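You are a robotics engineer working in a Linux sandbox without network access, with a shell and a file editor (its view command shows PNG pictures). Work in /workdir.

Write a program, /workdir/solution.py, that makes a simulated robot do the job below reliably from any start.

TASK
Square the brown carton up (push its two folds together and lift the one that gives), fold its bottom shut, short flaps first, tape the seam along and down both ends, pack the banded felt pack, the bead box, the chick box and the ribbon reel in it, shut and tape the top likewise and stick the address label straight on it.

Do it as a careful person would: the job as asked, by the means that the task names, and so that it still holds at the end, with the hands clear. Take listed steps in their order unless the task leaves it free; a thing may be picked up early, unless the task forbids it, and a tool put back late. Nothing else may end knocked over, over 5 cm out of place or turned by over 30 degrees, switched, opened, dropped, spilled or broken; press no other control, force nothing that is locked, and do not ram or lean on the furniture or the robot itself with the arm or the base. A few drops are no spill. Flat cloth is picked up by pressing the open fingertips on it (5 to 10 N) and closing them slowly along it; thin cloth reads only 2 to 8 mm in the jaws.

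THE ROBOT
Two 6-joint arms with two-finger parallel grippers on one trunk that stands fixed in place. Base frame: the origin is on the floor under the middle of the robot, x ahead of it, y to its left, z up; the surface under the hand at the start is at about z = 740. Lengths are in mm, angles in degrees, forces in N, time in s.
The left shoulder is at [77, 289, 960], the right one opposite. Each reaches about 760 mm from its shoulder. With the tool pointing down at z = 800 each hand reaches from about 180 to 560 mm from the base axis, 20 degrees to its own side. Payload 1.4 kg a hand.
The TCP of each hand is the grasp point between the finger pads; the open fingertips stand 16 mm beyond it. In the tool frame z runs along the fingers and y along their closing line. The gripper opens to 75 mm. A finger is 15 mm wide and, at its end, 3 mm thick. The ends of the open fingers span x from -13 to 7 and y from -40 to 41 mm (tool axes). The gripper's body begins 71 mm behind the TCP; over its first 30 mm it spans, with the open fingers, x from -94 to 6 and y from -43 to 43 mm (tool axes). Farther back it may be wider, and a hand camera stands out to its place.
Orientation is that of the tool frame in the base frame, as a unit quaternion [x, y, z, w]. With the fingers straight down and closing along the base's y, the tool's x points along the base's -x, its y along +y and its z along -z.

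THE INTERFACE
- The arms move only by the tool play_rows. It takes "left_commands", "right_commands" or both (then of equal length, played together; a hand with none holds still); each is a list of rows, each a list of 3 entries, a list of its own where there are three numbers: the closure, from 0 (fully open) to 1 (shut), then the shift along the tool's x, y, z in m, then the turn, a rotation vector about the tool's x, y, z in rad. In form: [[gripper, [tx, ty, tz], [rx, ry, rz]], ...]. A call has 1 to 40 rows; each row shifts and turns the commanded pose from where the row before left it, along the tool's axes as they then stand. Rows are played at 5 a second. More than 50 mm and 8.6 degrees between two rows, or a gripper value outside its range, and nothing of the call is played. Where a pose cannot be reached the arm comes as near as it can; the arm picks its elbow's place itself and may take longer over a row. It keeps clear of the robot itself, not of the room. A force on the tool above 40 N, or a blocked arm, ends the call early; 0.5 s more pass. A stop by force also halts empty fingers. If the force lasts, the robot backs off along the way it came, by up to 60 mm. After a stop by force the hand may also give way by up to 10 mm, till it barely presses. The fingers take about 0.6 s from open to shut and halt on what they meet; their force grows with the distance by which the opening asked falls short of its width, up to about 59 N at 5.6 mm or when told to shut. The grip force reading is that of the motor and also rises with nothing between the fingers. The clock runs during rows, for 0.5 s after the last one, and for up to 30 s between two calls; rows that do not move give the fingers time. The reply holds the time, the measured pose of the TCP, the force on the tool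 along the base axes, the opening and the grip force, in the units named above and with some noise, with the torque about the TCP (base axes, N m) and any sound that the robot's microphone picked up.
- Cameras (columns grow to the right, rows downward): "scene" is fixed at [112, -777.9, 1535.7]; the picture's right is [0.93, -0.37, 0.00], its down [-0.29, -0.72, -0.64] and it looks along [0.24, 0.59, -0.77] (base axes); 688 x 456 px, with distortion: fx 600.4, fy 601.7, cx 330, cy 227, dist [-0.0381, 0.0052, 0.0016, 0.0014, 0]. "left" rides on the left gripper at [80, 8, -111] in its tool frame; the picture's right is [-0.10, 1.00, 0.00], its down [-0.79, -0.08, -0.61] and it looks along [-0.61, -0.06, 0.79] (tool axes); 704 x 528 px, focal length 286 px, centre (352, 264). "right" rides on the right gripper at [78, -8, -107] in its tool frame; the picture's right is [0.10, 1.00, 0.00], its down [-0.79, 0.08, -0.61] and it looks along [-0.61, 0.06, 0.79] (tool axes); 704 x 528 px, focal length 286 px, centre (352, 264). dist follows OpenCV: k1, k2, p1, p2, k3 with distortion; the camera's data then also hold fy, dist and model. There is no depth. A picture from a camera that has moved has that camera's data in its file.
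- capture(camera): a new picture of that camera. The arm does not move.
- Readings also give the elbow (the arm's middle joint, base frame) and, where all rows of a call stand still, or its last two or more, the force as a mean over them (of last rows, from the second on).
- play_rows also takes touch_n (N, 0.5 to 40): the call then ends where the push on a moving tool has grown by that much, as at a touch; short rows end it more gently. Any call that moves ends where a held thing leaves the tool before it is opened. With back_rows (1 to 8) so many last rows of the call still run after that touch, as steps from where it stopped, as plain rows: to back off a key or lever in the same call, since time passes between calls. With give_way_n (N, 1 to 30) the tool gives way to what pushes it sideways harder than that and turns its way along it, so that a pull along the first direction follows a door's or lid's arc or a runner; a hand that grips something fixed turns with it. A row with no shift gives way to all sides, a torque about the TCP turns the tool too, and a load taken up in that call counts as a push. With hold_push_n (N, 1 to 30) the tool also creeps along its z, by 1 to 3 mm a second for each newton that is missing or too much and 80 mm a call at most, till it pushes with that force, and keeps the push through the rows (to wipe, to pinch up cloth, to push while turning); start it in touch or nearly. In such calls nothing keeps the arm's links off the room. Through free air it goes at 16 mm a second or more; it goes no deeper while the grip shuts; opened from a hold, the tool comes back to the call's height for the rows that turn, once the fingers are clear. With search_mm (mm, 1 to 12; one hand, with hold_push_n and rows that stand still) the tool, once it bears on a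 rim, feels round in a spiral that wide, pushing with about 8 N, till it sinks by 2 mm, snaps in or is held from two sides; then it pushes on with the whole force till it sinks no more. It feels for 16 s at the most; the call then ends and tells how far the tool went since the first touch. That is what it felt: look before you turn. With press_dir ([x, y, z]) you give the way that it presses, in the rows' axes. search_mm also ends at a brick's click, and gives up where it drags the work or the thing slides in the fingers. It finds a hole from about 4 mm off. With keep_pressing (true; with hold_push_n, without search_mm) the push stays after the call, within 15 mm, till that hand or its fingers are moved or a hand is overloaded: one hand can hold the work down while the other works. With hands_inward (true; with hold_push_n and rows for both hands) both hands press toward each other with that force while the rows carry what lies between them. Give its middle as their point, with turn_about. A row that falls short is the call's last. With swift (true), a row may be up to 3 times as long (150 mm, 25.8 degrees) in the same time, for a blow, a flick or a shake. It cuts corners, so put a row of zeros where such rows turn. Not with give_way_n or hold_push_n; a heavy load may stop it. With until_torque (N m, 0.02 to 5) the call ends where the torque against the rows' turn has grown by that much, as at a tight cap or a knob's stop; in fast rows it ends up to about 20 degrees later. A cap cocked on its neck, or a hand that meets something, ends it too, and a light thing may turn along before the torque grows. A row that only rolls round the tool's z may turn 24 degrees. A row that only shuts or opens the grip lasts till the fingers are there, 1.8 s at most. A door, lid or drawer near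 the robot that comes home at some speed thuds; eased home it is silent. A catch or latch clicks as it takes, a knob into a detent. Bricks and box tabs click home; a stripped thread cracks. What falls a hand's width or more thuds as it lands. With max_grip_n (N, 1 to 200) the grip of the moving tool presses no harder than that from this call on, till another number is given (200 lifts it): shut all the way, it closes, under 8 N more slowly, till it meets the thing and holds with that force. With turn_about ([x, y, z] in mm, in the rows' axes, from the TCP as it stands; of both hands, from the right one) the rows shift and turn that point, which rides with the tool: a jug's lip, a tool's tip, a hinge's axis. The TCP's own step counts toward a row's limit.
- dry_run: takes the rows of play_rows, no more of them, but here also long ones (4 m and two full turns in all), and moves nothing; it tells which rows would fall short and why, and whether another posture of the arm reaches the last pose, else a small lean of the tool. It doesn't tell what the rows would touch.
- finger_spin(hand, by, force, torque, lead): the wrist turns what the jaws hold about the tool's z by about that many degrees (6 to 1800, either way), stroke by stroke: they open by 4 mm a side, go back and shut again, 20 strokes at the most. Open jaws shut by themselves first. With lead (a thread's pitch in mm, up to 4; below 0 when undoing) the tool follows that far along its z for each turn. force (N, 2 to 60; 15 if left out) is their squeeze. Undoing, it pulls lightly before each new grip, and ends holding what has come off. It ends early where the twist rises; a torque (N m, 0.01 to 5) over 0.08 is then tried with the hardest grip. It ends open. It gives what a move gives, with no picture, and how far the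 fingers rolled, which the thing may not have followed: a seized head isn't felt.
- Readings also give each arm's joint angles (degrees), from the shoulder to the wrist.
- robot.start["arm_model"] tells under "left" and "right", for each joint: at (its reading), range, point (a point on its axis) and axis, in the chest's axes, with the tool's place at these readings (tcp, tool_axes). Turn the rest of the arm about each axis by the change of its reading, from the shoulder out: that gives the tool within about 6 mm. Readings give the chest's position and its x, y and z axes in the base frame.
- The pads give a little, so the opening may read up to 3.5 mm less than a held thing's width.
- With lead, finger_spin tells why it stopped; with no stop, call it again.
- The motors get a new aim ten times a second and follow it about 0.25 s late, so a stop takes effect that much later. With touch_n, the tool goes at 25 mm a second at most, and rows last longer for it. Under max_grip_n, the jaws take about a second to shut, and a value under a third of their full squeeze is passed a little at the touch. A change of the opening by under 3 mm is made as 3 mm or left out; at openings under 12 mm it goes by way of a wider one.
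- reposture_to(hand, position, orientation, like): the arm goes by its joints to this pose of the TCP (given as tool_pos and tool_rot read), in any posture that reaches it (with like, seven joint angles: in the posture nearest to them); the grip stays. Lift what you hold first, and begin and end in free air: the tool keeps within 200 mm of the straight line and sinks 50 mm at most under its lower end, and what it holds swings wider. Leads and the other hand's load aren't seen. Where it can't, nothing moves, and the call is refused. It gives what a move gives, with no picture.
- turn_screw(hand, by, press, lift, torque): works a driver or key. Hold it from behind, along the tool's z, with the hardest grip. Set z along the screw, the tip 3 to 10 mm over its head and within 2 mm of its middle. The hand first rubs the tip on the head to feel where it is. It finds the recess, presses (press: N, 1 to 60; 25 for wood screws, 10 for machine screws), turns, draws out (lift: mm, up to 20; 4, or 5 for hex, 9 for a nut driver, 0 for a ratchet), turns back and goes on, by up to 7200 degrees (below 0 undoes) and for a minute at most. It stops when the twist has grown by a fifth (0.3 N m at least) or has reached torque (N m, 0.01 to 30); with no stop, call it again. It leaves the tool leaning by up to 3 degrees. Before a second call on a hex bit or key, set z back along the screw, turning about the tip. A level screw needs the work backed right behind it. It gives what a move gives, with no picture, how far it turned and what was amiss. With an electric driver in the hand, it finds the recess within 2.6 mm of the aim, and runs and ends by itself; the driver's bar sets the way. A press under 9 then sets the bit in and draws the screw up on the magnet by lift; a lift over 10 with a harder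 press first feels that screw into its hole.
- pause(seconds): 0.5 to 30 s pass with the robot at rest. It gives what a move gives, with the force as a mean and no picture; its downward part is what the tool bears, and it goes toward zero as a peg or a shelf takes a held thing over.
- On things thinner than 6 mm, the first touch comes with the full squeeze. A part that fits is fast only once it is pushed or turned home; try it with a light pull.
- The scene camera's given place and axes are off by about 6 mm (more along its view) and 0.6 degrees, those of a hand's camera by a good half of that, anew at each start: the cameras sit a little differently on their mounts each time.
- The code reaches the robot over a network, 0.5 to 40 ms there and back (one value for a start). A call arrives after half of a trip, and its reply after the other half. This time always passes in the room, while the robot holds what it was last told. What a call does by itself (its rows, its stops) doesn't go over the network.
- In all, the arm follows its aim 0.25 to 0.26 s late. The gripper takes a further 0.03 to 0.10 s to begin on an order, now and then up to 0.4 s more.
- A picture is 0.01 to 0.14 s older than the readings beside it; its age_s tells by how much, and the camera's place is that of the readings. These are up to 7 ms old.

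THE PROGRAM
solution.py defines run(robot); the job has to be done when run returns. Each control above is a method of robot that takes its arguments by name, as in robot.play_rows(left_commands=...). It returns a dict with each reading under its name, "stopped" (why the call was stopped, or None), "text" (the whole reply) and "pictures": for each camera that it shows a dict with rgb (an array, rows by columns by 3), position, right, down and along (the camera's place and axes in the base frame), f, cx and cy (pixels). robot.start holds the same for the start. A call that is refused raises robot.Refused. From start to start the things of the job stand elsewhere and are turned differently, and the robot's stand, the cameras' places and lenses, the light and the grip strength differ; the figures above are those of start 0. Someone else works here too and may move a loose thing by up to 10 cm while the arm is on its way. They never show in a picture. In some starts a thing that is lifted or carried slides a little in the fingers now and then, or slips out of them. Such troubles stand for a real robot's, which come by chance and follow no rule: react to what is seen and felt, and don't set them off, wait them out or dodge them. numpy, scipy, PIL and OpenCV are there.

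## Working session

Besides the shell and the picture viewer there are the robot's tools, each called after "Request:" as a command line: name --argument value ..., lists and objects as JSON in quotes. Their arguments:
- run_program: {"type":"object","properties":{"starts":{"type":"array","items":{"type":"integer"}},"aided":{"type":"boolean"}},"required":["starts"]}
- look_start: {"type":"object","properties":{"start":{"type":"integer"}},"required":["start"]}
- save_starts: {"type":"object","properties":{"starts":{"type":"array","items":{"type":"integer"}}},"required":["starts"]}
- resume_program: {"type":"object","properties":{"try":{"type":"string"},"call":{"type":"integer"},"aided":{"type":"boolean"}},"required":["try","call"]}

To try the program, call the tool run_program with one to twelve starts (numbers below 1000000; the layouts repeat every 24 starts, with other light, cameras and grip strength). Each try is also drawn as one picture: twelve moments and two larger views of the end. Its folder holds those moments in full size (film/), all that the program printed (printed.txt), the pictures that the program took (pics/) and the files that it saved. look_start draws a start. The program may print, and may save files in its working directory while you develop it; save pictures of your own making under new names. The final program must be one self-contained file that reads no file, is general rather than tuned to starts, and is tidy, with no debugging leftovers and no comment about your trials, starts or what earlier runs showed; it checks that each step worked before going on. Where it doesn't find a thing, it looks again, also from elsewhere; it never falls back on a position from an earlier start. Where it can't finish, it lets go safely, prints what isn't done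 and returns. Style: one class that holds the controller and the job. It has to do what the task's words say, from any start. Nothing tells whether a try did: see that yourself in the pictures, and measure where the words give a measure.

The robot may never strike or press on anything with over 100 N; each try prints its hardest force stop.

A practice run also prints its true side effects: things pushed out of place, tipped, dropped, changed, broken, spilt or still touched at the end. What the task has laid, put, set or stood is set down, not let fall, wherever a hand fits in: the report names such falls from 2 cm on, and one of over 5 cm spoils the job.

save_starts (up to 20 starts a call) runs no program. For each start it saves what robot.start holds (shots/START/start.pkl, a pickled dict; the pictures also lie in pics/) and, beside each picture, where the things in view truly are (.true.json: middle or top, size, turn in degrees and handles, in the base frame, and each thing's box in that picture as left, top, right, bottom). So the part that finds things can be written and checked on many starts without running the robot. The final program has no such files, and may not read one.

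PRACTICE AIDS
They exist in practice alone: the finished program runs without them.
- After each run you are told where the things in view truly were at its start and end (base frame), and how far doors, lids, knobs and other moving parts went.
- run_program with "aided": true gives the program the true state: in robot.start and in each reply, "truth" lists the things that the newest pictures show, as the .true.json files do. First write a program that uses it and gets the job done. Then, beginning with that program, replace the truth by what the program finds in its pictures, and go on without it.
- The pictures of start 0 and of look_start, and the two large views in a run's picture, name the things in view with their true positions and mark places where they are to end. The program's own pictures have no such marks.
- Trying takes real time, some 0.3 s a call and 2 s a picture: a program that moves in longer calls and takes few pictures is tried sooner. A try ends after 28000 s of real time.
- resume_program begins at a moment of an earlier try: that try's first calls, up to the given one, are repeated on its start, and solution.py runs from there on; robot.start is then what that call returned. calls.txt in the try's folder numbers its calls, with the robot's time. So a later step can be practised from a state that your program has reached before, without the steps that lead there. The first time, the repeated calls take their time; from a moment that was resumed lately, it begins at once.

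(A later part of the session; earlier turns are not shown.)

View /workdir/v/o.png

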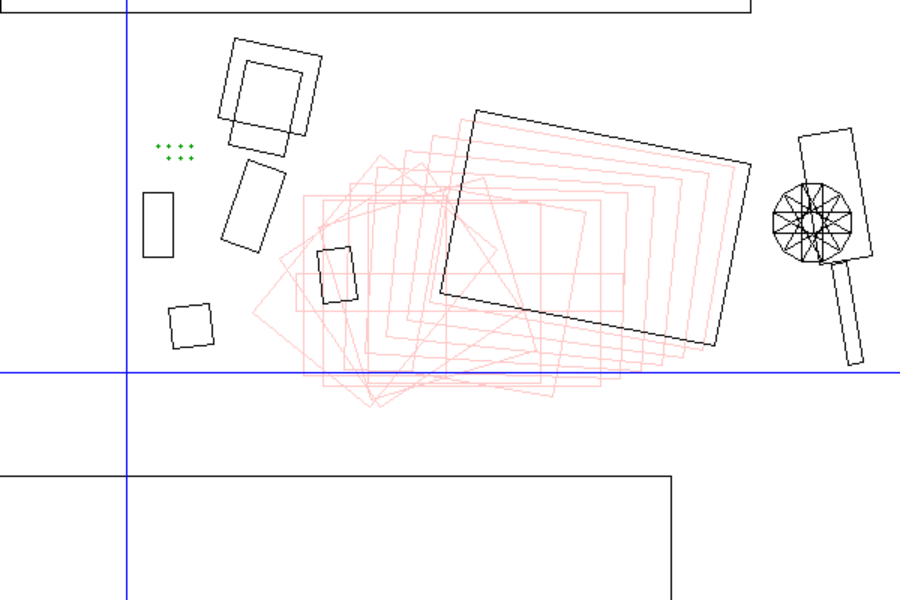

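View /workdir/v/lay.png

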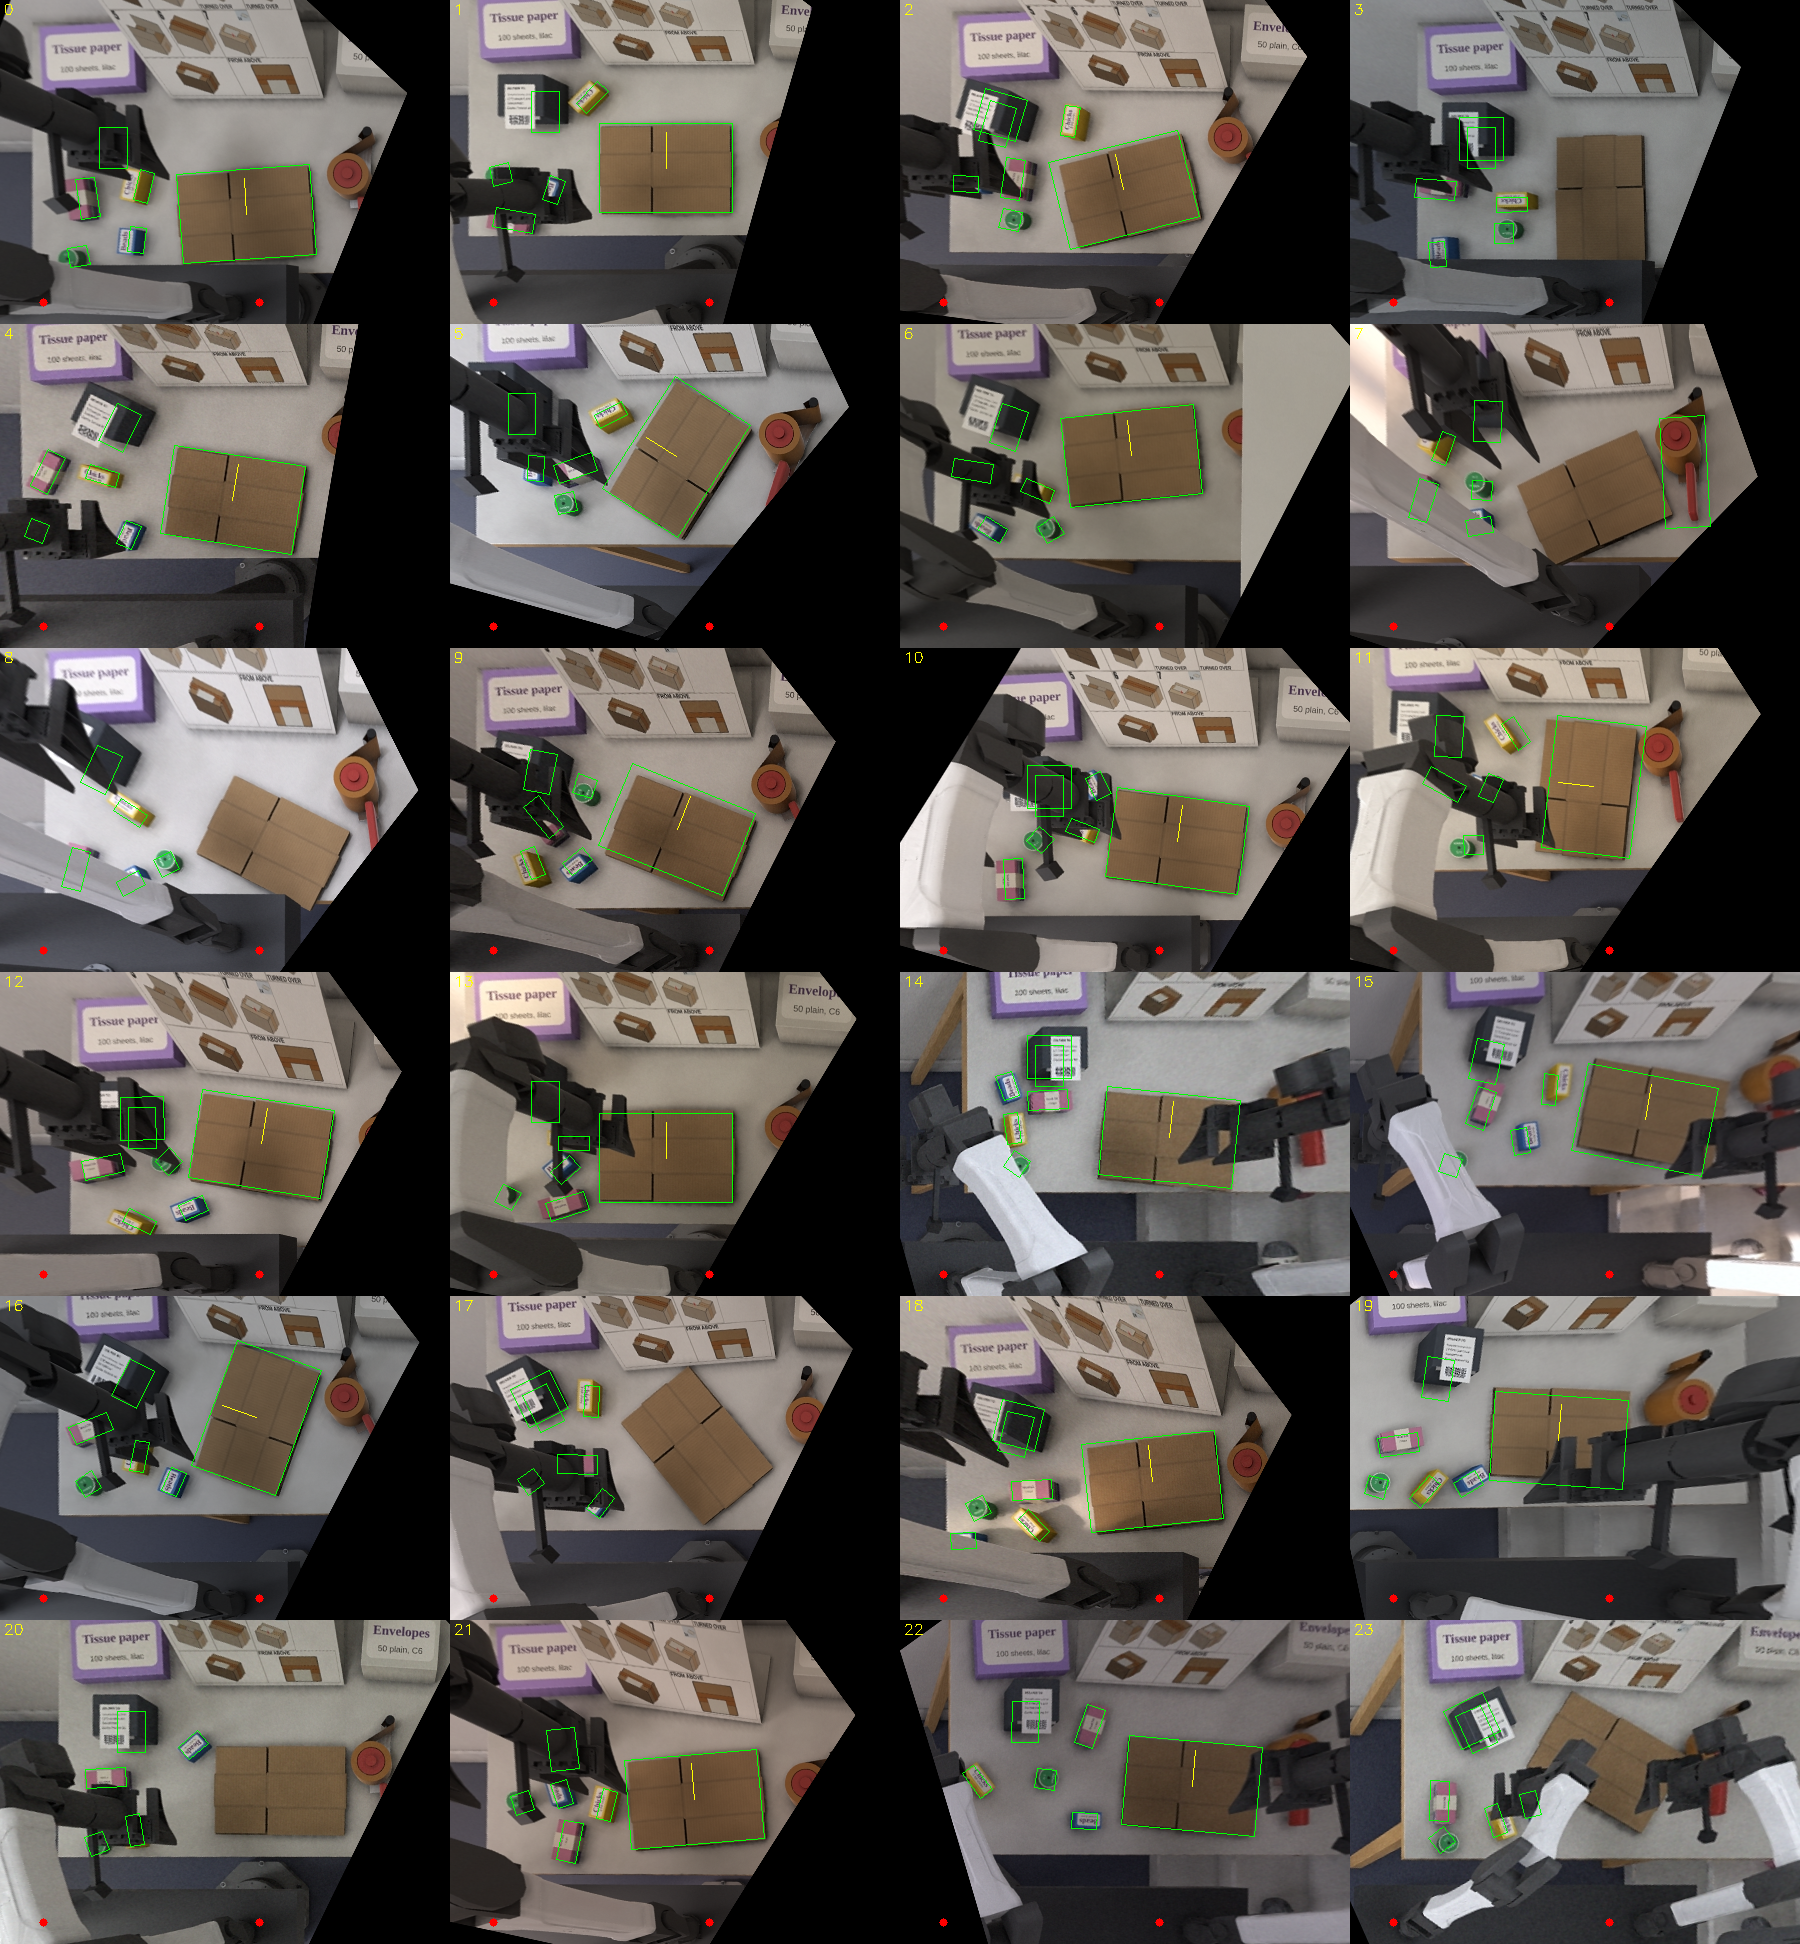

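```bash
cd /workdir && cat > /tmp/a2.py <<'E'
import sys; sys.path.insert(0,'/workdir')
from x3 import *
import json
for k in range(24):
    T={t['name']:t for j in glob.glob('/workdir/shots/%d/pics/*.true.json'%k) for t in json.load(open(j))['things']}
    o=[(n,t) for n,t in T.items() if not any(w in n for w in('carton','gun','label','felt pack','bead box','chick box','reel')) and 'centre' in t]
    r=truth_places(k)
    print(k,f0(table_corner(r[2]>0)) if r else '',f0(T['brown carton']['centre'][:2]),'gun',f0(T['red tape gun']['centre'][:2]) if 'red tape gun' in T else '',*['%s %s%s;'%(n[:14],f0(t['centre'][:2]),f0(t['size'])) for n,t in o])
E
python3 /tmp/a2.py
```

```text
0 [148 328] [300 -190] gun 
1 [264 384] [433 -105] gun 
2 [212 340] [355 -129] gun Traceback (most recent call last):
  File "/tmp/a2.py", line 8, in <module>
    print(k,f0(table_corner(r[2]>0)) if r else '',f0(T['brown carton']['centre'][:2]),'gun',f0(T['red tape gun']['centre'][:2]) if 'red tape gun' in T else '',*['%s %s%s;'%(n[:14],f0(t['centre'][:2]),f0(t['size'])) for n,t in o])
                                                     ~^^^^^^^^^^^^^^^^
KeyError: 'brown carton'
```

```bash
cd /workdir && python3 - <<'E'
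from ed import *
sub(38,"np.arange(-110, 380, 15)","np.arange(-590, 380, 15)")
sub(38,"""                       (370 - goal[0]) / 15, 3 * (self.ashore(patch(goal, -125, 270, 70)) == 0)]""",
"""                       (370 + max(-190 - goal[1], 0) / 2 + 3 * max(goal[2] + 90, 0) - goal[0]) / 15,
                       3 * (self.ashore(patch(goal, -125, 270, 70)) == 0)]""")
E
cut -c1-200 runs/119_start66/log.txt | grep -v "fit" | head -40; cat ts.py
```

```text
 38  57.2 survey flat 0.97 [377 -200 -84]; gun 0.96 [535 -567 24]; feeder 0.76 [544 97 -104]; ribbon 0.90 [311 209 6]; felt 0.97 [360 61 94]; bead 0.85 [217 250 92]; chick 0.95 [262 54 44];
 38  57.2 == step 0 find the things cpu 15
 38  57.2 == step 1 turn the tape gun to the hand cpu 0
 45  77.2 stays felt pack False [0.1 0.0 -0.7]
Trouble while trying to move the felt pack out of the way: the felt pack isn't between the fingers.
 66 101.5 stays felt pack True [-0.1 0.0 0.1]
  !! 89 stopped in row 4 (left hand): the force on the tool passed its limit at 40 N (the readings are from after the stop); the commanded pose is now the measured one {'stops so far': '1, the hardest
Trouble while trying to square the carton up: an arm was stopped at its work.
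  !! 90  {'stops so far': '1, the hardest at 40 N'}
  !! 91  {'stops so far': '1, the hardest at 40 N'}
  !! 92  {'stops so far': '1, the hardest at 40 N'}
  !! 93  {'stops so far': '1, the hardest at 40 N'}
  !! 96  {'stops so far': '1, the hardest at 40 N'}
  !! 99  {'stops so far': '1, the hardest at 40 N'}
  !! 100  {'stops so far': '1, the hardest at 40 N'}
  !! 101  {'stops so far': '1, the hardest at 40 N'}
  !! 102  {'stops so far': '1, the hardest at 40 N'}
  !! 103  {'stops so far': '1, the hardest at 40 N'}
  !! 104  {'stops so far': '1, the hardest at 40 N'}
  !! 105  {'stops so far': '1, the hardest at 40 N'}
  !! 106  {'stops so far': '1, the hardest at 40 N'}
  !! 107  {'stops so far': '1, the hardest at 40 N'}
  !! 108  {'stops so far': '1, the hardest at 40 N'}
  !! 109  {'stops so far': '1, the hardest at 40 N'}
  !! 110  {'stops so far': '1, the hardest at 40 N'}
  !! 111  {'stops so far': '1, the hardest at 40 N'}
  !! 112  {'stops so far': '1, the hardest at 40 N'}
  !! 113  {'stops so far': '1, the hardest at 40 N'}
  !! 114  {'stops so far': '1, the hardest at 40 N'}
116 219.2 BOX [370 -198 819] az98 x[0.15 -0.99 -0.00]z[0.99 0.15 -0.00] rw:93
          skew -88
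116 219.2 == step 2 square the carton up cpu 17
  !! 117  {'stops so far': '1, the hardest at 40 N'}
  !! 118  {'stops so far': '1, the hardest at 40 N'}
  !! 120  {'stops so far': '1, the hardest at 40 N'}
  !! 121  {'stops so far': '1, the hardest at 40 N'}
  !! 122  {'stops so far': '1, the hardest at 40 N'}
  !! 123  {'stops so far': '1, the hardest at 40 N'}
  !! 124  {'stops so far': '1, the hardest at 40 N'}
  !! 125  {'stops so far': '1, the hardest at 40 N'}
"ts.py RUN START a b : gauge tips in the flat carton's frame"
import sys; sys.path.insert(0,'/workdir')
from x3 import *
r,k,a,b=map(int,sys.argv[1:5])
for c in range(a,b+1):
    try: st=load_state(r,c,k)
    except Exception as e: continue
    g=Dev(None,None,at=1); g.__dict__.update(st); rd=g.reading
    if c==a: O,B=on_table(g.places['flat carton']); print(f0(g.places['flat carton']), {h:f1(e[:9]) for h,e in g.error.items()})
    print(c,'%.0f'%rd['t'],*['%s %s F%s w%.1f m%.0f'%(h[0],f1(B.T@(g.pose(h,None,GAUGE_TIP[h])[0]-O)),f0(B.T@g.push(h,GAUGE_TIP[h])),rd[h+'_grip_width'],margin(g.aim[h])) for h in SIDE],'gap %.0f'%g.clearance('left',g.angles('left'),[g.blocks['feeder']]),(rd.get('stopped') or '')[:40])
```

```bash
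cd /workdir && grep -h -B1 "stays.*False" runs/119_start*/log.txt | cut -c1-120; echo; echo gun scores; grep -h -B1 "stays gun" runs/119_start*/log.txt | grep fit | awk '{print $7}' | sort -n | tr '\n' ' '; echo; for n in "felt pack" "bead box" "chick box" "ribbon reel"; do echo $n; grep -h -B1 "stays $n" runs/119_start*/log.txt | grep fit | awk '{print $8}' | sort -n | tr '\n' ' '; echo; done; grep -B3 -A6 "stays.*False" runs/119_start6[789]/log.txt | cut -c13-150
```

```text
 45  77.2    fit felt pack 1 x1 -0.01 [360 62 95] d [0 0 0]
 45  77.2 stays felt pack False [0.1 0.0 -0.7]
--
315 593.7    fit chick box 1 x1 0.12 [398 -36 31] d [0 3 2]
315 593.7 stays chick box False [-0.0 0.0 0.0]
--
 57  97.1    fit bead box 1 x1 0.24 [563 -126 136] d [13 -5 5]
 57  97.1 stays bead box False [0.1 -0.0 -0.5]
--
 58  97.6    fit chick box 1 x1 0.12 [385 -26 169] d [-0 -14 1]
 58  97.6 stays chick box False [0.0 0.0 0.0]

gun scores
0.51 0.60 0.60 0.73 0.73 0.74 0.74 0.75 0.75 0.76 0.77 0.77 0.78 0.78 0.79 0.85 0.86 0.87 0.87 0.88 0.88 0.89 0.89 0.89 0.89 0.89 0.89 0.89 0.89 0.90 0.90 0.90 0.90 0.91 0.91 0.91 0.91 0.92 0.92 0.92 0.92 0.92 0.92 0.92 0.92 0.93 0.93 0.93 0.93 0.93 0.93 0.93 0.94 0.94 0.95 0.95 0.95 
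felt pack
-0.01 0.88 0.88 0.88 0.88 0.89 0.90 0.90 0.90 0.91 0.92 0.93 0.93 0.93 0.93 0.95 0.95 0.95 
bead box
0.24 0.51 0.57 0.82 0.85 0.95 0.95 0.96 0.96 0.96 0.96 0.96 0.96 0.96 0.97 0.97 0.97 0.97 0.97 0.97 0.97 0.97 0.97 
chick box
0.12 0.12 0.84 0.87 0.92 0.96 0.96 0.96 0.96 0.96 0.97 0.97 0.97 0.97 0.97 0.97 0.97 0.97 0.97 0.97 0.97 0.97 0.97 0.97 0.97 0.97 0.97 0.97 
ribbon reel
0.64 0.69 0.70 0.71 0.74 0.76 0.78 0.80 0.81 0.82 0.83 0.84 0.84 0.85 0.87 0.89 0.95 
rt67/log.txt-299 567.0 stays chick box True [0.0 -0.0 0.3]
rt67/log.txt-310 589.6    fit chick box 1 x1 0.97 [398 -39 30] d [-2 1 -0]
rt67/log.txt-315 593.7    fit chick box 1 x1 0.12 [398 -36 31] d [0 3 2]
rt67/log.txt:315 593.7 stays chick box False [-0.0 0.0 0.0]
rt67/log.txt-Trouble while trying to pack the chick box: the chick box isn't between the fingers.
rt67/log.txt-322 608.0    fit carton 2 x1 0.99 [413 -270 0 -1 4 2 4 3 90 90 90 90] d [-0 -2 0]
rt67/log.txt-322 608.0 BOX [405 -276 790] az170  bbf:90 btf:1 fbf:90 ftf:1 ltf:1 rtf:1 rw:89
rt67/log.txt-325 615.5 inside chick box False
rt67/log.txt-325 615.5 felt [-3 36 20] 180; bead [2 41 47] 180; chick [10 287 17] 39; ribbon [-147 605 12] 174;
rt67/log.txt-327 619.8    fit chick box 1 x1 0.15 [399 -36 32] d [0 3 2]

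rt68/log.txt- 50  85.9 == step 1 turn the tape gun to the hand cpu 2
rt68/log.txt- 52  93.1    fit bead box 1 x1 0.97 [550 -120 131] d [3 -0 1]
rt68/log.txt- 57  97.1    fit bead box 1 x1 0.24 [563 -126 136] d [13 -5 5]
rt68/log.txt: 57  97.1 stays bead box False [0.1 -0.0 -0.5]
rt68/log.txt-Trouble while trying to move the bead box out of the way: the bead box isn't between the fingers.
rt68/log.txt- 64 107.4    fit carton 2 x1 0.97 [427 -279 -91] d [-1 -0 -0]
rt68/log.txt- 67 116.2    fit bead box 1 x1 0.24 [557 -123 137] d [7 -2 6]
rt68/log.txt- 67 116.2    fit bead box 1 x1 0.24 [566 -126 137] d [16 -6 6]
rt68/log.txt- 70 119.6    fit bead box 2 x1 0.20 [571 -137 141] d [21 -17 10]
rt68/log.txt- 70 119.6    fit bead box 2 x4 0.63 [599 -109 132] d [15 -5 27]

rt69/log.txt- 50  86.1 == step 1 turn the tape gun to the hand cpu 1
rt69/log.txt- 53  93.5    fit chick box 1 x1 0.96 [385 -12 167] d [1 0 0]
rt69/log.txt- 58  97.6    fit chick box 1 x1 0.12 [385 -26 169] d [-0 -14 1]
rt69/log.txt: 58  97.6 stays chick box False [0.0 0.0 0.0]
rt69/log.txt-Trouble while trying to move the chick box out of the way: the chick box isn't between the fingers.
rt69/log.txt- 65 103.7    fit carton 2 x1 0.99 [394 -179 -84] d [-0 0 0]
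rt69/log.txt- 68 107.6    fit chick box 1 x1 0.01 [385 -18 167] d [-1 -6 -0]
rt69/log.txt- 68 107.6    fit chick box 1 x1 0.03 [384 -34 165] d [-2 -22 -2]
rt69/log.txt- 71 110.4    fit chick box 2 x1 -0.04 [384 -18 185] d [-1 -6 17]
rt69/log.txt- 71 110.4    fit chick box 2 x4 0.98 [299 -12 348] d [-1 -0 183]
```

```bash
cd /workdir && python3 - <<'E'
from ed import *
sub(35,'''return score > FAIR_MATCH and np.linalg.norm((place - model["guess"])[:2]) < 10''','''return score > FAIR_MATCH - 0.1 and np.linalg.norm((place - model["guess"])[:2]) < 10''')
sub('dev.py',"    lenient=True\n","","return r or (getattr(s,'lenient',False) and name=='gun')","return r",
"k not in('t','stops so far',","k not in('t','stops so far',")
E
grep -n "stops so far" dev.py | cut -c1-150; python3 ts.py 119 66 76 91; grep -E "^ *(7[5-9]|8[0-9]|9[0-9]) " runs/119_start66/log.txt | cut -c1-150; grep -E "^ *(8[3-9]|90)" runs/119_start66/calls.txt | cut -c1-250
```

```text
67:        extra={k:v for k,v in r.items() if not k.startswith(('left_','right_','chest','left joints','right joints','stopped')) and k not in('t','st
[378 -200 -84] {'left': '[-0.5 -0.3 0.0 0.4 -0.9 1.1 4.2 6.6 -0.0]', 'right': '[0.2 0.6 0.2 2.3 -1.7 1.5 21.9 0.7 1.6]'}
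76 124 l [-78.5 -86.5 61.2] F[0 -0 -0] w0.0 m13 r [221.8 82.4 56.0] F[0 0 0] w0.0 m32 gap 74 
77 124 l [-78.5 -86.5 61.2] F[0 -0 -0] w0.0 m13 r [221.8 82.4 56.0] F[0 0 0] w0.0 m32 gap 74 
78 128 l [-76.5 -86.7 59.0] F[-0 -0 -0] w0.0 m13 r [226.5 86.5 55.0] F[-0 0 1] w0.0 m16 gap 74 
79 135 l [-152.3 -105.1 54.6] F[-1 1 2] w0.0 m17 r [175.5 37.2 59.7] F[-1 0 -0] w0.0 m23 gap 48 
80 138 l [-169.7 -37.9 175.4] F[-1 0 3] w74.7 m42 r [-4.0 -50.1 185.9] F[-0 -0 0] w75.0 m33 gap 140 
81 138 l [-169.7 -37.9 175.4] F[-0 0 1] w74.7 m42 r [-4.0 -50.1 185.9] F[-0 -0 0] w75.0 m33 gap 140 
82 138 l [-169.7 -37.9 175.4] F[-0 0 1] w74.7 m42 r [-4.0 -50.1 185.9] F[-0 -0 0] w75.0 m33 gap 140 
83 142 l [-175.2 -4.8 63.7] F[1 -0 -2] w4.8 m59 r [215.1 -46.9 65.9] F[0 -0 -0] w17.1 m32 gap 61 
84 142 l [-175.2 -4.8 63.7] F[0 -0 -1] w4.8 m59 r [215.1 -46.9 65.9] F[0 -0 -0] w17.1 m32 gap 61 
85 142 l [-175.2 -4.8 63.7] F[0 -0 -1] w4.8 m59 r [215.1 -46.9 65.9] F[0 -0 -0] w17.1 m32 gap 61 
86 143 l [-176.0 -4.8 60.2] F[0 0 -1] w4.8 m60 r [219.2 -43.3 63.3] F[0 -0 0] w17.1 m31 gap 58 
87 146 l [-174.7 -5.3 3.5] F[3 0 -5] w4.8 m69 r [220.9 -42.2 7.3] F[-2 0 -5] w17.1 m42 gap 34 
89 155 l [-174.0 -5.3 7.0] F[-0 0 0] w4.8 m56 r [164.4 8.8 162.2] F[-0 1 -1] w17.1 m50 gap 41 stopped in row 4 (left hand): the force 
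90 156 l [-173.4 -4.3 7.3] F[-1 -0 0] w4.8 m56 r [156.4 4.2 161.3] F[1 1 -1] w17.1 m50 gap 41 
91 157 l [-189.4 -7.5 70.1] F[-3 0 3] w4.8 m54 r [156.1 4.3 161.2] F[1 1 -1] w17.1 m50 gap 56 
 77 124.5    fit carton 2 x1 0.98 [379 -200 -84] d [2 -0 0]
 82 138.3    fit carton 2 x1 0.99 [354 -148 -90] d [4 -8 0]
 85 141.5    fit carton 2 x1 0.97 [355 -148 -89] d [1 -0 1]
 95 161.6    fit carton 2 x1 0.99 [365 -135 -81] d [11 13 8]
 98 164.9    fit carton 2 x1 0.98 [367 -135 -81] d [2 -0 0]
83 141.5 s play_rows
84 141.5 s capture
85 141.6 s capture
86 142.6 s play_rows
87 145.5 s play_rows
88 154.0 s play_rows
89 155.2 s play_rows
90 155.9 s play_rows
```

```bash
cd /workdir && sed -i "s/k not in('t','stops so far',/k not in('t','stops so far','stops so far ',/" dev.py && grep -n "stops so far" runs/119_start66/printed.txt | head -3; cat > solution.py <<'E'
import sys; sys.path.insert(0,'/workdir')
from x3 import *
@guarded
def run(robot):
    g=Dev(robot,None,at=(119,87,66)); s=g
    ways=g.squaring(on_table(g.places["flat carton"]), [(2, 0, 0, 14, 0)] * 3, dict.fromkeys(SIDE, vec(55, 20, -11)))
    flat=on_table(g.places["flat carton"])
    heights = {hand: s.pose(hand, point=GAUGE_TIP[hand])[0][2] - s.pose(hand, ways[hand]["q"][2], GAUGE_TIP[hand])[0][2] - 11 for hand in SIDE}
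    print(heights)
    steps = [(deg, push, lift, 0, 0) for deg, push, lift in (
            (2, 0, -3), (2, 3, -3), (2, 6, -2), (2, 12, 0), (2, 18, 1), (5, 18, 1), (9, 18, 1), (13, 17, 1), (20, 15, 1),
            (30, 12, 0), (45, 9, 0), (60, 6, 0))]
    steps += [(deg, 4, 0, 0, share * SLIDE) for deg, share in ((70, 0), (80, 0), (88, 0.5), (96, 1), (105, 1))]
    W=s.squaring(flat, steps, heights); O,B=flat
    for k in range(len(steps)):
        s.follow(W,[k],deg=2.5)
        print(steps[k],*['%s %s want %s F%s'%(h[0],f0(B.T@(g.pose(h,None,GAUGE_TIP[h])[0]-O)),f0(B.T@(g.pose(h,W[h]['q'][k],GAUGE_TIP[h])[0]-O)),f0(B.T@g.push(h,GAUGE_TIP[h]))) for h in SIDE],end=' '); g.show('k%02d'%k if k in(4,9,11,13) else None)
E
./fk.sh 4
```

```text
(80, 4, 0, 0, 0.0) l [-97 1 32] want [-107 -0 23] F[0 0 0] r [125 -8 149] want [136 -0 150] F[-1 1 -1] 105 161.3 BOX [352 -231 746] az90 x[0.00 -1.00 -0.00]z[1.00 0.00 -0.00] rw:2
(88, 4, 0, 0, 32.5) l [-67 1 33] want [-77 -0 23] F[0 0 0] r [137 -9 151] want [148 -0 152] F[-1 1 -1] 106 162.6 BOX [352 -231 746] az90 x[0.00 -1.00 -0.00]z[1.00 0.00 -0.00] rw:2
(96, 4, 0, 0, 65.0) l [-38 0 33] want [-47 -0 23] F[0 0 0] r [148 -10 149] want [159 -0 151] F[-1 1 -1] 107 163.9 BOX [352 -231 746] az90 x[0.00 -1.00 -0.00]z[1.00 0.00 -0.00] rw:2
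(105, 4, 0, 0, 65.0) l [-42 0 31] want [-50 -0 23] F[0 0 0] r [126 -11 144] want [136 -0 147] F[-1 1 -1] 108 165.0 BOX [352 -231 746] az90 x[0.00 -1.00 -0.00]z[1.00 0.00 -0.00] rw:2
```

Request:
resume_program --try "119_start66" --call 87 --aided true

```text
start 66: the program ran to its end; ended at 166 s after 21 calls; force stops 0; side effects: post carton right is still touched; post carton back is still touched; post carton left is still touched; picture: runs/121_start66/film.png
truly, at the start (base frame, mm): brown carton middle [377.0, -207.0, 742.0], turned -84.0 degrees; banded felt pack middle [361.0, 54.0, 753.0], turned -86.0 degrees; brown carton inside top [335.0, -211.0, 818.0], turned -84.0 degrees; bead box middle [220.0, 243.0, 754.0], turned 93.0 degrees; chick box middle [263.0, 48.0, 757.0], turned 44.0 degrees; ribbon reel middle [311.0, 202.0, 752.0], turned 116.0 degrees; address label middle [516.0, 98.0, 815.0], turned -104.0 degrees; brown carton left wall middle [373.0, -172.0, 748.0], turned to 2.0 degrees (shut 90.0, open 0.0); brown carton left bottom flap middle [291.0, -180.0, 748.0], turned to 0.0 degrees (shut 90.0, open 0.0); brown carton front bottom flap middle [291.0, -216.0, 742.0], turned to 0.0 degrees (shut 90.0, open 0.0); brown carton left top flap middle [455.0, -164.0, 748.0], turned to 0.0 degrees (shut 90.0, open 0.0); brown carton front top flap middle [462.0, -199.0, 742.0], turned to 0.0 degrees (shut 90.0, open 0.0); brown carton back wall middle [391.0, -356.0, 751.0], turned to 178.0 degrees (shut 90.0, open 0.0); brown carton back bottom flap middle [305.0, -365.0, 751.0], turned to 0.0 degrees (shut 90.0, open 0.0); label feeder middle [541.0, 91.0, 777.0], turned -104.0 degrees; brown carton back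 top flap middle [477.0, -348.0, 751.0], turned to 0.0 degrees (shut 90.0, open 0.0)
truly, at the end (base frame, mm): brown carton middle [347.0, -217.0, 751.0], turned -89.0 degrees; banded felt pack middle [425.0, 260.0, 753.0], turned 90.0 degrees; bead box middle [220.0, 243.0, 754.0], turned 93.0 degrees; chick box middle [263.0, 48.0, 757.0], turned 44.0 degrees; ribbon reel middle [311.0, 202.0, 752.0], turned 116.0 degrees; address label middle [516.0, 98.0, 815.0], turned -104.0 degrees; brown carton left wall middle [345.0, -83.0, 834.0], turned to 112.9 degrees (shut 90.0, open 0.0); brown carton right wall middle [349.0, -306.0, 816.0], turned to 112.9 degrees (shut 90.0, open 0.0); brown carton left bottom flap middle [262.0, -85.0, 834.0], turned to 0.3 degrees (shut 90.0, open 0.0); brown carton left top flap middle [427.0, -82.0, 834.0], turned to 0.0 degrees (shut 90.0, open 0.0); brown carton right bottom flap middle [266.0, -307.0, 815.0], turned to -0.0 degrees (shut 90.0, open 0.0); brown carton right top flap middle [431.0, -304.0, 815.0], turned to -0.1 degrees (shut 90.0, open 0.0); brown carton back wall middle [346.0, -172.0, 898.0], turned to 67.1 degrees (shut 90.0, open 0.0); brown carton back bottom flap middle [260.0, -173.0, 898.0], turned to 0.0 degrees (shut 90.0, open 0.0); brown carton front bottom flap middle [261.0, -219.0, 752.0], turned to 0.9 degrees (shut 90.0, open 0.0); brown carton front top flap middle [433.0, -216.0, 751.0], turned to 0.0 degrees (shut 90.0, open 0.0)
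truly, parts that move: brown carton left wall turns from 90 (shut) to 0 (open) degrees: 2 at the start, 2 to 112.9 on the way, 112.9 at the end; brown carton left bottom flap turns from 90 (shut) to 0 (open) degrees: 0 at the start, 0 to 0.4 on the way, 0.3 at the end; brown carton front bottom flap turns from 90 (shut) to 0 (open) degrees: 0 at the start, 0 to 0.9 on the way, 0.9 at the end; brown carton left top flap turns from 90 (shut) to 0 (open) degrees: 0 at the start, 0 to 0 on the way, 0 at the end; brown carton front top flap turns from 90 (shut) to 0 (open) degrees: 0 at the start, 0 to 0 on the way, 0 at the end; brown carton back wall turns from 90 (shut) to 0 (open) degrees: 178 at the start, 67.1 to 178 on the way, 67.1 at the end; brown carton back bottom flap turns from 90 (shut) to 0 (open) degrees: 0 at the start, 0 to 0 on the way, 0 at the end; brown carton back top flap turns from 90 (shut) to 0 (open) degrees: 0 at the start, 0 to 0.5 on the way, 0.5 at the end
```

```bash
cd /workdir && cat runs/121*/log.txt | cut -c1-220
```

```text
{'left': np.float64(0.3553561248392043), 'right': np.float64(-1.243629998395818)}
(2, 0, -3, 0, 0) l [-121 -1 3] want [-110 -0 4] F[3 0 -6] r [274 2 7] want [260 -0 7] F[-3 1 -5]  88 146.4 BOX [352 -231 746] az90 x[0.00 -1.00 -0.00]z[1.00 0.00 -0.00] rw:2
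(2, 3, -3, 0, 0) l [-109 2 5] want [-110 -0 4] F[3 -0 -3] r [259 1 8] want [260 -0 7] F[-3 -0 -3]  89 147.7 BOX [352 -231 746] az90 x[0.01 -1.00 -0.00]z[1.00 0.01 -0.00] rw:2
(2, 6, -2, 0, 0) l [-107 3 5] want [-110 -0 4] F[6 -0 -3] r [258 0 8] want [260 -0 7] F[-6 0 -2]  90 148.9 BOX [352 -231 746] az90 x[0.01 -1.00 -0.00]z[1.00 0.01 -0.00] rw:2
(2, 12, 0, 0, 0) l [-105 3 6] want [-110 -0 4] F[11 -0 -2] r [256 -1 9] want [260 -0 7] F[-11 0 -1]  91 150.4 BOX [352 -231 746] az90 x[0.00 -1.00 -0.00]z[1.00 0.00 0.00] rw:2
(2, 18, 1, 0, 0) l [-103 3 6] want [-110 -0 4] F[17 -0 -2] r [254 -2 10] want [260 -0 7] F[-17 0 0]  93 151.9 BOX [351 -231 747] az90 x[-0.00 -1.00 0.00]z[1.00 -0.00 0.00] rw:2
(5, 18, 1, 0, 0) l [-103 3 6] want [-110 -0 4] F[17 -0 -2] r [254 -3 16] want [259 -0 15] F[-17 0 1]  94 152.7 BOX [351 -231 749] az90 x[-0.01 -1.00 -0.00]z[1.00 -0.01 -0.00] rw:4
(9, 18, 1, 0, 0) l [-103 4 6] want [-110 -0 4] F[17 -0 -2] r [252 -4 26] want [258 -0 26] F[-17 0 0]  95 153.6 BOX [350 -230 755] az89 x[-0.01 -1.00 -0.00]z[1.00 -0.01 0.00] rw:9
(13, 17, 1, 0, 0) l [-104 3 6] want [-110 -0 4] F[16 -0 -2] r [251 -5 37] want [256 -0 36] F[-16 1 -0]  96 154.5 BOX [350 -229 760] az89 x[-0.01 -1.00 -0.00]z[1.00 -0.01 -0.00] rw:13
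(20, 15, 1, 0, 0) l [-104 4 6] want [-110 -0 4] F[14 -0 -2] r [247 -6 55] want [251 -0 54] F[-14 1 -1]  97 155.4 BOX [349 -227 769] az89 x[-0.01 -1.00 -0.00]z[1.00 -0.01 -0.00] rw:20
(30, 12, 0, 0, 0) l [-106 3 6] want [-110 -0 4] F[11 -0 -3] r [237 -10 78] want [240 -0 77] F[-12 2 -3]  99 156.7 BOX [347 -222 782] az88 x[-0.03 -1.00 -0.01]z[1.00 -0.03 0.00] rw:30
(45, 9, 0, 0, 0) l [-107 4 7] want [-110 -0 4] F[8 0 -3] r [213 -11 110] want [216 -0 108] F[-9 2 -4] 100 158.1 BOX [347 -209 798] az88 x[-0.03 -1.00 -0.01]z[1.00 -0.03 0.01] fbf:1 rw:45
(60, 6, 0, 0, 0) l [-107 4 8] want [-108 -0 8] F[6 -0 0] r [185 -7 133] want [185 -0 132] F[-7 2 -4] 102 159.4 BOX [348 -194 810] az88 x[-0.03 -1.00 -0.02]z[1.00 -0.03 -0.00] fbf:1 rw:60
(70, 4, 0, 0, 0.0) l [-108 2 8] want [-105 -0 18] F[2 -1 3] r [162 -5 145] want [161 -0 143] F[-5 2 -5] 103 160.7 BOX [348 -182 816] az89 x[-0.01 -1.00 -0.02]z[1.00 -0.01 0.00] fbf:1 rw:71
(80, 4, 0, 0, 0.0) l [-108 -2 14] want [-107 -0 23] F[0 -0 4] r [131 -4 154] want [136 -0 150] F[-4 2 -5] 105 162.0 BOX [346 -167 823] az90 x[0.01 -1.00 -0.05]z[1.00 0.01 0.00] fbf:1 rw:85
(88, 4, 0, 0, 32.5) l [-81 -3 17] want [-77 -0 24] F[3 -0 1] r [139 -2 156] want [148 -0 152] F[-2 1 -4] 106 163.3 BOX [347 -183 826] az91 x[0.02 -1.00 -0.07]z[1.00 0.02 -0.00] fbf:1 rw:94
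(96, 4, 0, 0, 65.0) l [-50 -2 18] want [-47 -0 24] F[3 0 1] r [149 -3 155] want [159 -0 151] F[-2 1 -3] 107 164.7 BOX [347 -203 826] az91 x[0.02 -1.00 -0.07]z[1.00 0.02 -0.00] fbf:1 rw:103
(105, 4, 0, 0, 65.0) l [-47 -1 21] want [-50 -0 23] F[0 -0 2] r [128 -4 150] want [136 -0 147] F[-2 2 -5] 108 165.8 BOX [347 -194 825] az91 x[0.02 -1.00 -0.09]z[1.00 0.02 0.00] fbf:1 rw:113
```

```bash
cd /workdir && cat > solution.py <<'E'
import sys; sys.path.insert(0,'/workdir')
from x3 import *
@guarded
def run(robot):
    g=Dev(robot,None,at=(119,87,66)); s=g
    O,B=on_table(g.places["flat carton"])
    print(*['%s %s F%s q%s'%(h[0],f0(B.T@(g.pose(h,None,GAUGE_TIP[h])[0]-O)),f0(B.T@g.reading[h+'_force']),f0(g.angles(h))) for h in SIDE]); g.show('a'); g.snap('left','b'); g.snap('right','c')
E
grep -A1 "^88 " runs/119_start66/calls.txt
```

```text
88 154.0 s play_rows
89 155.2 s play_rows
```

Request:
resume_program --try "119_start66" --call 88 --aided true

```text
start 66: the program ran to its end; ended at 154 s after 3 calls; force stops 0; side effects: post carton back is still touched; post carton left is still touched; picture: runs/122_start66/film.png
truly, at the start (base frame, mm): brown carton middle [377.0, -207.0, 742.0], turned -84.0 degrees; banded felt pack middle [361.0, 54.0, 753.0], turned -86.0 degrees; brown carton inside top [335.0, -211.0, 818.0], turned -84.0 degrees; bead box middle [220.0, 243.0, 754.0], turned 93.0 degrees; chick box middle [263.0, 48.0, 757.0], turned 44.0 degrees; ribbon reel middle [311.0, 202.0, 752.0], turned 116.0 degrees; address label middle [516.0, 98.0, 815.0], turned -104.0 degrees; brown carton left wall middle [373.0, -172.0, 748.0], turned to 2.0 degrees (shut 90.0, open 0.0); brown carton left bottom flap middle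 [291.0, -180.0, 748.0], turned to 0.0 degrees (shut 90.0, open 0.0); brown carton front bottom flap middle [291.0, -216.0, 742.0], turned to 0.0 degrees (shut 90.0, open 0.0); brown carton left top flap middle [455.0, -164.0, 748.0], turned to 0.0 degrees (shut 90.0, open 0.0); brown carton front top flap middle [462.0, -199.0, 742.0], turned to 0.0 degrees (shut 90.0, open 0.0); brown carton back wall middle [391.0, -356.0, 751.0], turned to 178.0 degrees (shut 90.0, open 0.0); brown carton back bottom flap middle [305.0, -365.0, 751.0], turned to 0.0 degrees (shut 90.0, open 0.0); label feeder middle [541.0, 91.0, 777.0], turned -104.0 degrees; brown carton back top flap middle [477.0, -348.0, 751.0], turned to 0.0 degrees (shut 90.0, open 0.0)
truly, at the end (base frame, mm): brown carton middle [364.0, -130.0, 787.0], turned -81.0 degrees; brown carton inside top [318.0, -105.0, 857.0], turned -81.0 degrees; chick box middle [263.0, 48.0, 757.0], turned 44.0 degrees; address label middle [516.0, 98.0, 815.0], turned -104.0 degrees; brown carton left wall middle [359.0, -95.0, 778.0], turned to 2.2 degrees (shut 90.0, open 0.0); brown carton right wall middle [389.0, -295.0, 865.0], turned to 2.2 degrees (shut 90.0, open 0.0); brown carton right bottom flap middle [308.0, -308.0, 865.0], turned to -0.0 degrees (shut 90.0, open 0.0); brown carton left bottom flap middle [277.0, -108.0, 778.0], turned to 0.2 degrees (shut 90.0, open 0.0); brown carton left top flap middle [440.0, -83.0, 778.0], turned to 0.0 degrees (shut 90.0, open 0.0); brown carton back wall middle [384.0, -261.0, 857.0], turned to 177.9 degrees (shut 90.0, open 0.0); brown carton right top flap middle [471.0, -283.0, 865.0], turned to -0.1 degrees (shut 90.0, open 0.0); brown carton back bottom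 flap middle [299.0, -274.0, 857.0], turned to 0.0 degrees (shut 90.0, open 0.0); brown carton front bottom flap middle [279.0, -143.0, 787.0], turned to 0.0 degrees (shut 90.0, open 0.0); brown carton front top flap middle [449.0, -116.0, 787.0], turned to 0.0 degrees (shut 90.0, open 0.0); brown carton back top flap middle [469.0, -248.0, 857.0], turned to 0.5 degrees (shut 90.0, open 0.0); label feeder middle [541.0, 91.0, 777.0], turned -104.0 degrees
truly, parts that move: brown carton left wall turns from 90 (shut) to 0 (open) degrees: 2 at the start, 2 to 2.2 on the way, 2.2 at the end; brown carton left bottom flap turns from 90 (shut) to 0 (open) degrees: 0 at the start, 0 to 0.4 on the way, 0.2 at the end; brown carton front bottom flap turns from 90 (shut) to 0 (open) degrees: 0 at the start, 0 to 0 on the way, 0 at the end; brown carton left top flap turns from 90 (shut) to 0 (open) degrees: 0 at the start, 0 to 0 on the way, 0 at the end; brown carton front top flap turns from 90 (shut) to 0 (open) degrees: 0 at the start, 0 to 0 on the way, 0 at the end; brown carton back wall turns from 90 (shut) to 0 (open) degrees: 178 at the start, 177.9 to 178 on the way, 177.9 at the end; brown carton back bottom flap turns from 90 (shut) to 0 (open) degrees: 0 at the start, 0 to 0 on the way, 0 at the end; brown carton back top flap turns from 90 (shut) to 0 (open) degrees: 0 at the start, 0 to 0.5 on the way, 0.5 at the end
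```

```bash
cd /workdir && cat runs/122*/log.txt | cut -c1-220; python3 -c "
import cv2,numpy as np,glob
d=glob.glob('runs/122*')[0]; I=[cv2.resize(cv2.imread(d+'/%s.png'%n),(640,480)) for n in 'abc']; cv2.imwrite('v/o.png',np.hstack(I))"
```

```text
l [-121 0 8] F[-17 -1 6] q[33 43 119 -16 58 47] r [201 43 162] F[13 2 6] q[-20 -3 125 28 73 -14]
 88 154.0 BOX [374 -195 822] az99 x[0.14 -0.90 0.41]z[0.99 0.15 0.00] rw:2
```

View /workdir/v/o.png

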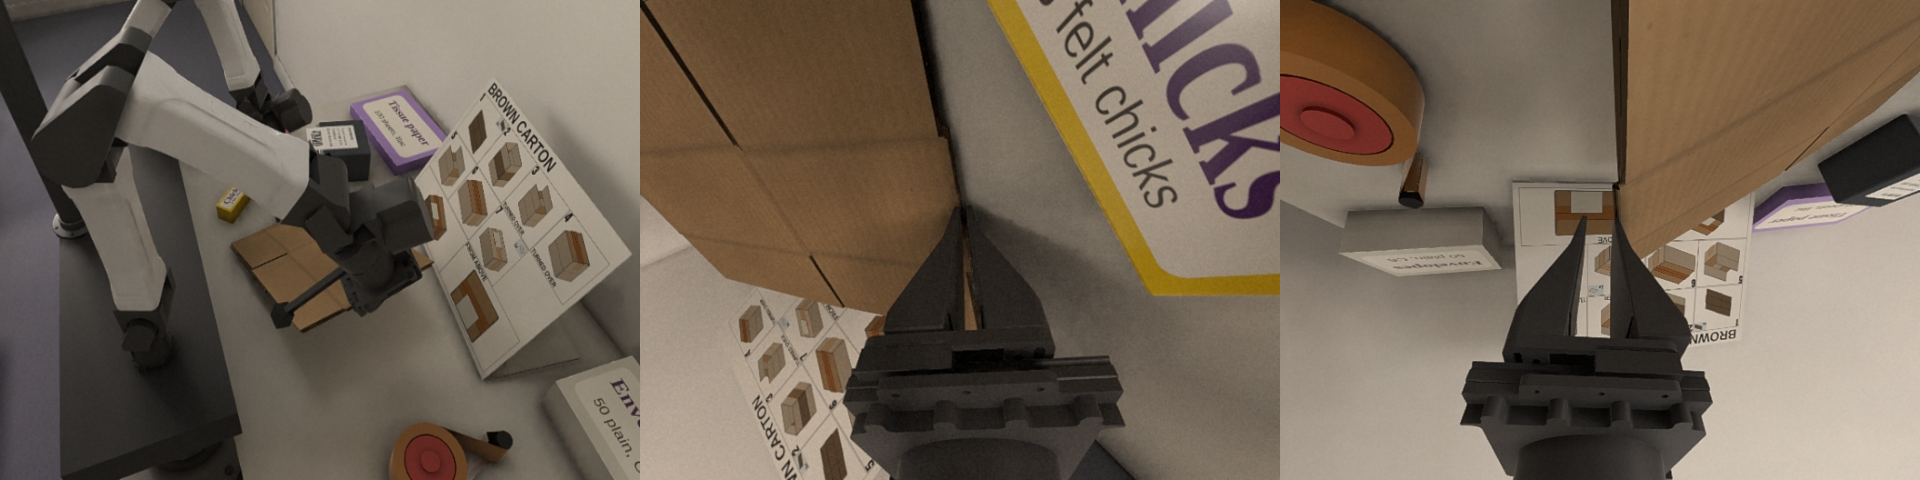

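```bash
cd /workdir && python3 - <<'E'
from ed import *
sub(40,"""        self.follow(self.squaring(flat, steps, heights), range(len(steps)), deg=2.5)
""","""        ways, spans = self.squaring(flat, steps, heights), []
        for knots in (range(5), range(5, 11)):
            self.follow(ways, knots, deg=2.5)
            spans.append(np.linalg.norm(np.subtract(*[self.pose(hand, point=GAUGE_TIP[hand])[0] for hand in SIDE])))
        if spans[1] > spans[0] - 10:
            self.follow(ways, range(9, -1, -1), deg=2.5)
            raise Trouble("the carton stays flat")
        self.follow(ways, range(11, len(steps)), deg=2.5)
""")
sub('dev.py',"if extra.get('heard')=='rip'","extra.pop('stops so far',0)\n        if extra.get('heard')=='rip'")
E
grep -n "stops so far" dev.py | cut -c1-330; grep -n "felt" runs/119_start71/log.txt | cut -c1-150 | head -30
```

```text
67:        extra={k:v for k,v in r.items() if not k.startswith(('left_','right_','chest','left joints','right joints','stopped')) and k not in('t','stops so far','stops so far ','taken','text','truth','pictures','arm_model') and v}
68:        extra.pop('stops so far',0)
1: 38  57.2 survey flat 0.97 [572 -206 -120]; gun 0.97 [674 -607 -4]; feeder 0.78 [640 91 -64]; ribbon 0.94 [303 173 4]; felt 0.98 [415 180 -2]; bead 
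215:352 710.1    fit felt pack 1 x1 0.97 [414 180 -1] d [-0 0 0]
220:357 714.3    fit felt pack 1 x1 0.88 [414 183 -0] d [-0 3 1]
221:357 714.3 stays felt pack True [-0.0 -0.0 -0.6]
225:Trouble while trying to pack the felt pack: the fingers missed the felt pack.
234:369 734.4 inside felt pack False
235:369 734.4 felt [-95 427 26] 11; bead [-38 346 14] -18; chick [32 499 17] -78; ribbon [-194 403 12] 141;
238:372 739.3    fit felt pack 1 x1 0.05 [418 180 -1] d [3 -0 -0]
239:372 739.3    fit felt pack 1 x1 0.15 [418 182 28] d [3 2 29]
241:375 743.0    fit felt pack 2 x1 0.31 [414 179 -2] d [-1 -2 -1]
242:375 743.0    fit felt pack 2 x1 0.31 [414 179 -2] d [2 -1 -2]
243:375 743.0    fit felt pack 2 x1 0.18 [337 164 26] d [-3 4 -4]
244:375 743.0    fit felt pack 2 x1 0.21 [487 198 31] d [-1 -2 1]
246:378 746.0    fit felt pack 2 x1 0.20 [414 170 -1] d [-1 -11 -0]
247:378 746.0    fit felt pack 2 x1 0.21 [414 182 18] d [2 -6 3]
248:378 746.0    fit felt pack 2 x1 0.09 [365 215 95] d [21 7 -40]
249:378 746.0    fit felt pack 2 x1 0.11 [495 181 17] d [11 -31 -28]
268:412 797.9    fit felt pack 16 x1 0.13 [420 185 -2] d [6 5 -1]
269:412 797.9    fit felt pack 16 x1 0.14 [417 192 6] d [5 8 -9]
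270:412 797.9    fit felt pack 16 x1 0.08 [470 226 65] d [-14 14 20]
271:412 797.9    fit felt pack 16 x1 0.06 [363 159 73] d [19 -1 28]
272:Trouble while trying to pack the felt pack: the felt pack can't be found as it should be.
281:421 815.0 inside felt pack False
282:421 815.0 felt [-95 427 26] 11; bead [-38 346 14] -18; chick [32 499 17] -78; ribbon [-194 403 12] 141;
284:423 818.7    fit felt pack 1 x1 0.09 [419 180 -1] d [5 -0 1]
285:423 818.7    fit felt pack 1 x1 0.12 [441 181 24] d [26 1 25]
287:426 821.4    fit felt pack 2 x1 0.34 [411 179 -2] d [-4 -1 -1]
288:426 821.4    fit felt pack 2 x1 0.35 [411 179 -2] d [-1 -1 -2]
289:426 821.4    fit felt pack 2 x1 0.21 [337 163 27] d [1 3 -3]
290:426 821.4    fit felt pack 2 x1 0.22 [484 196 30] d [0 -0 -0]
```

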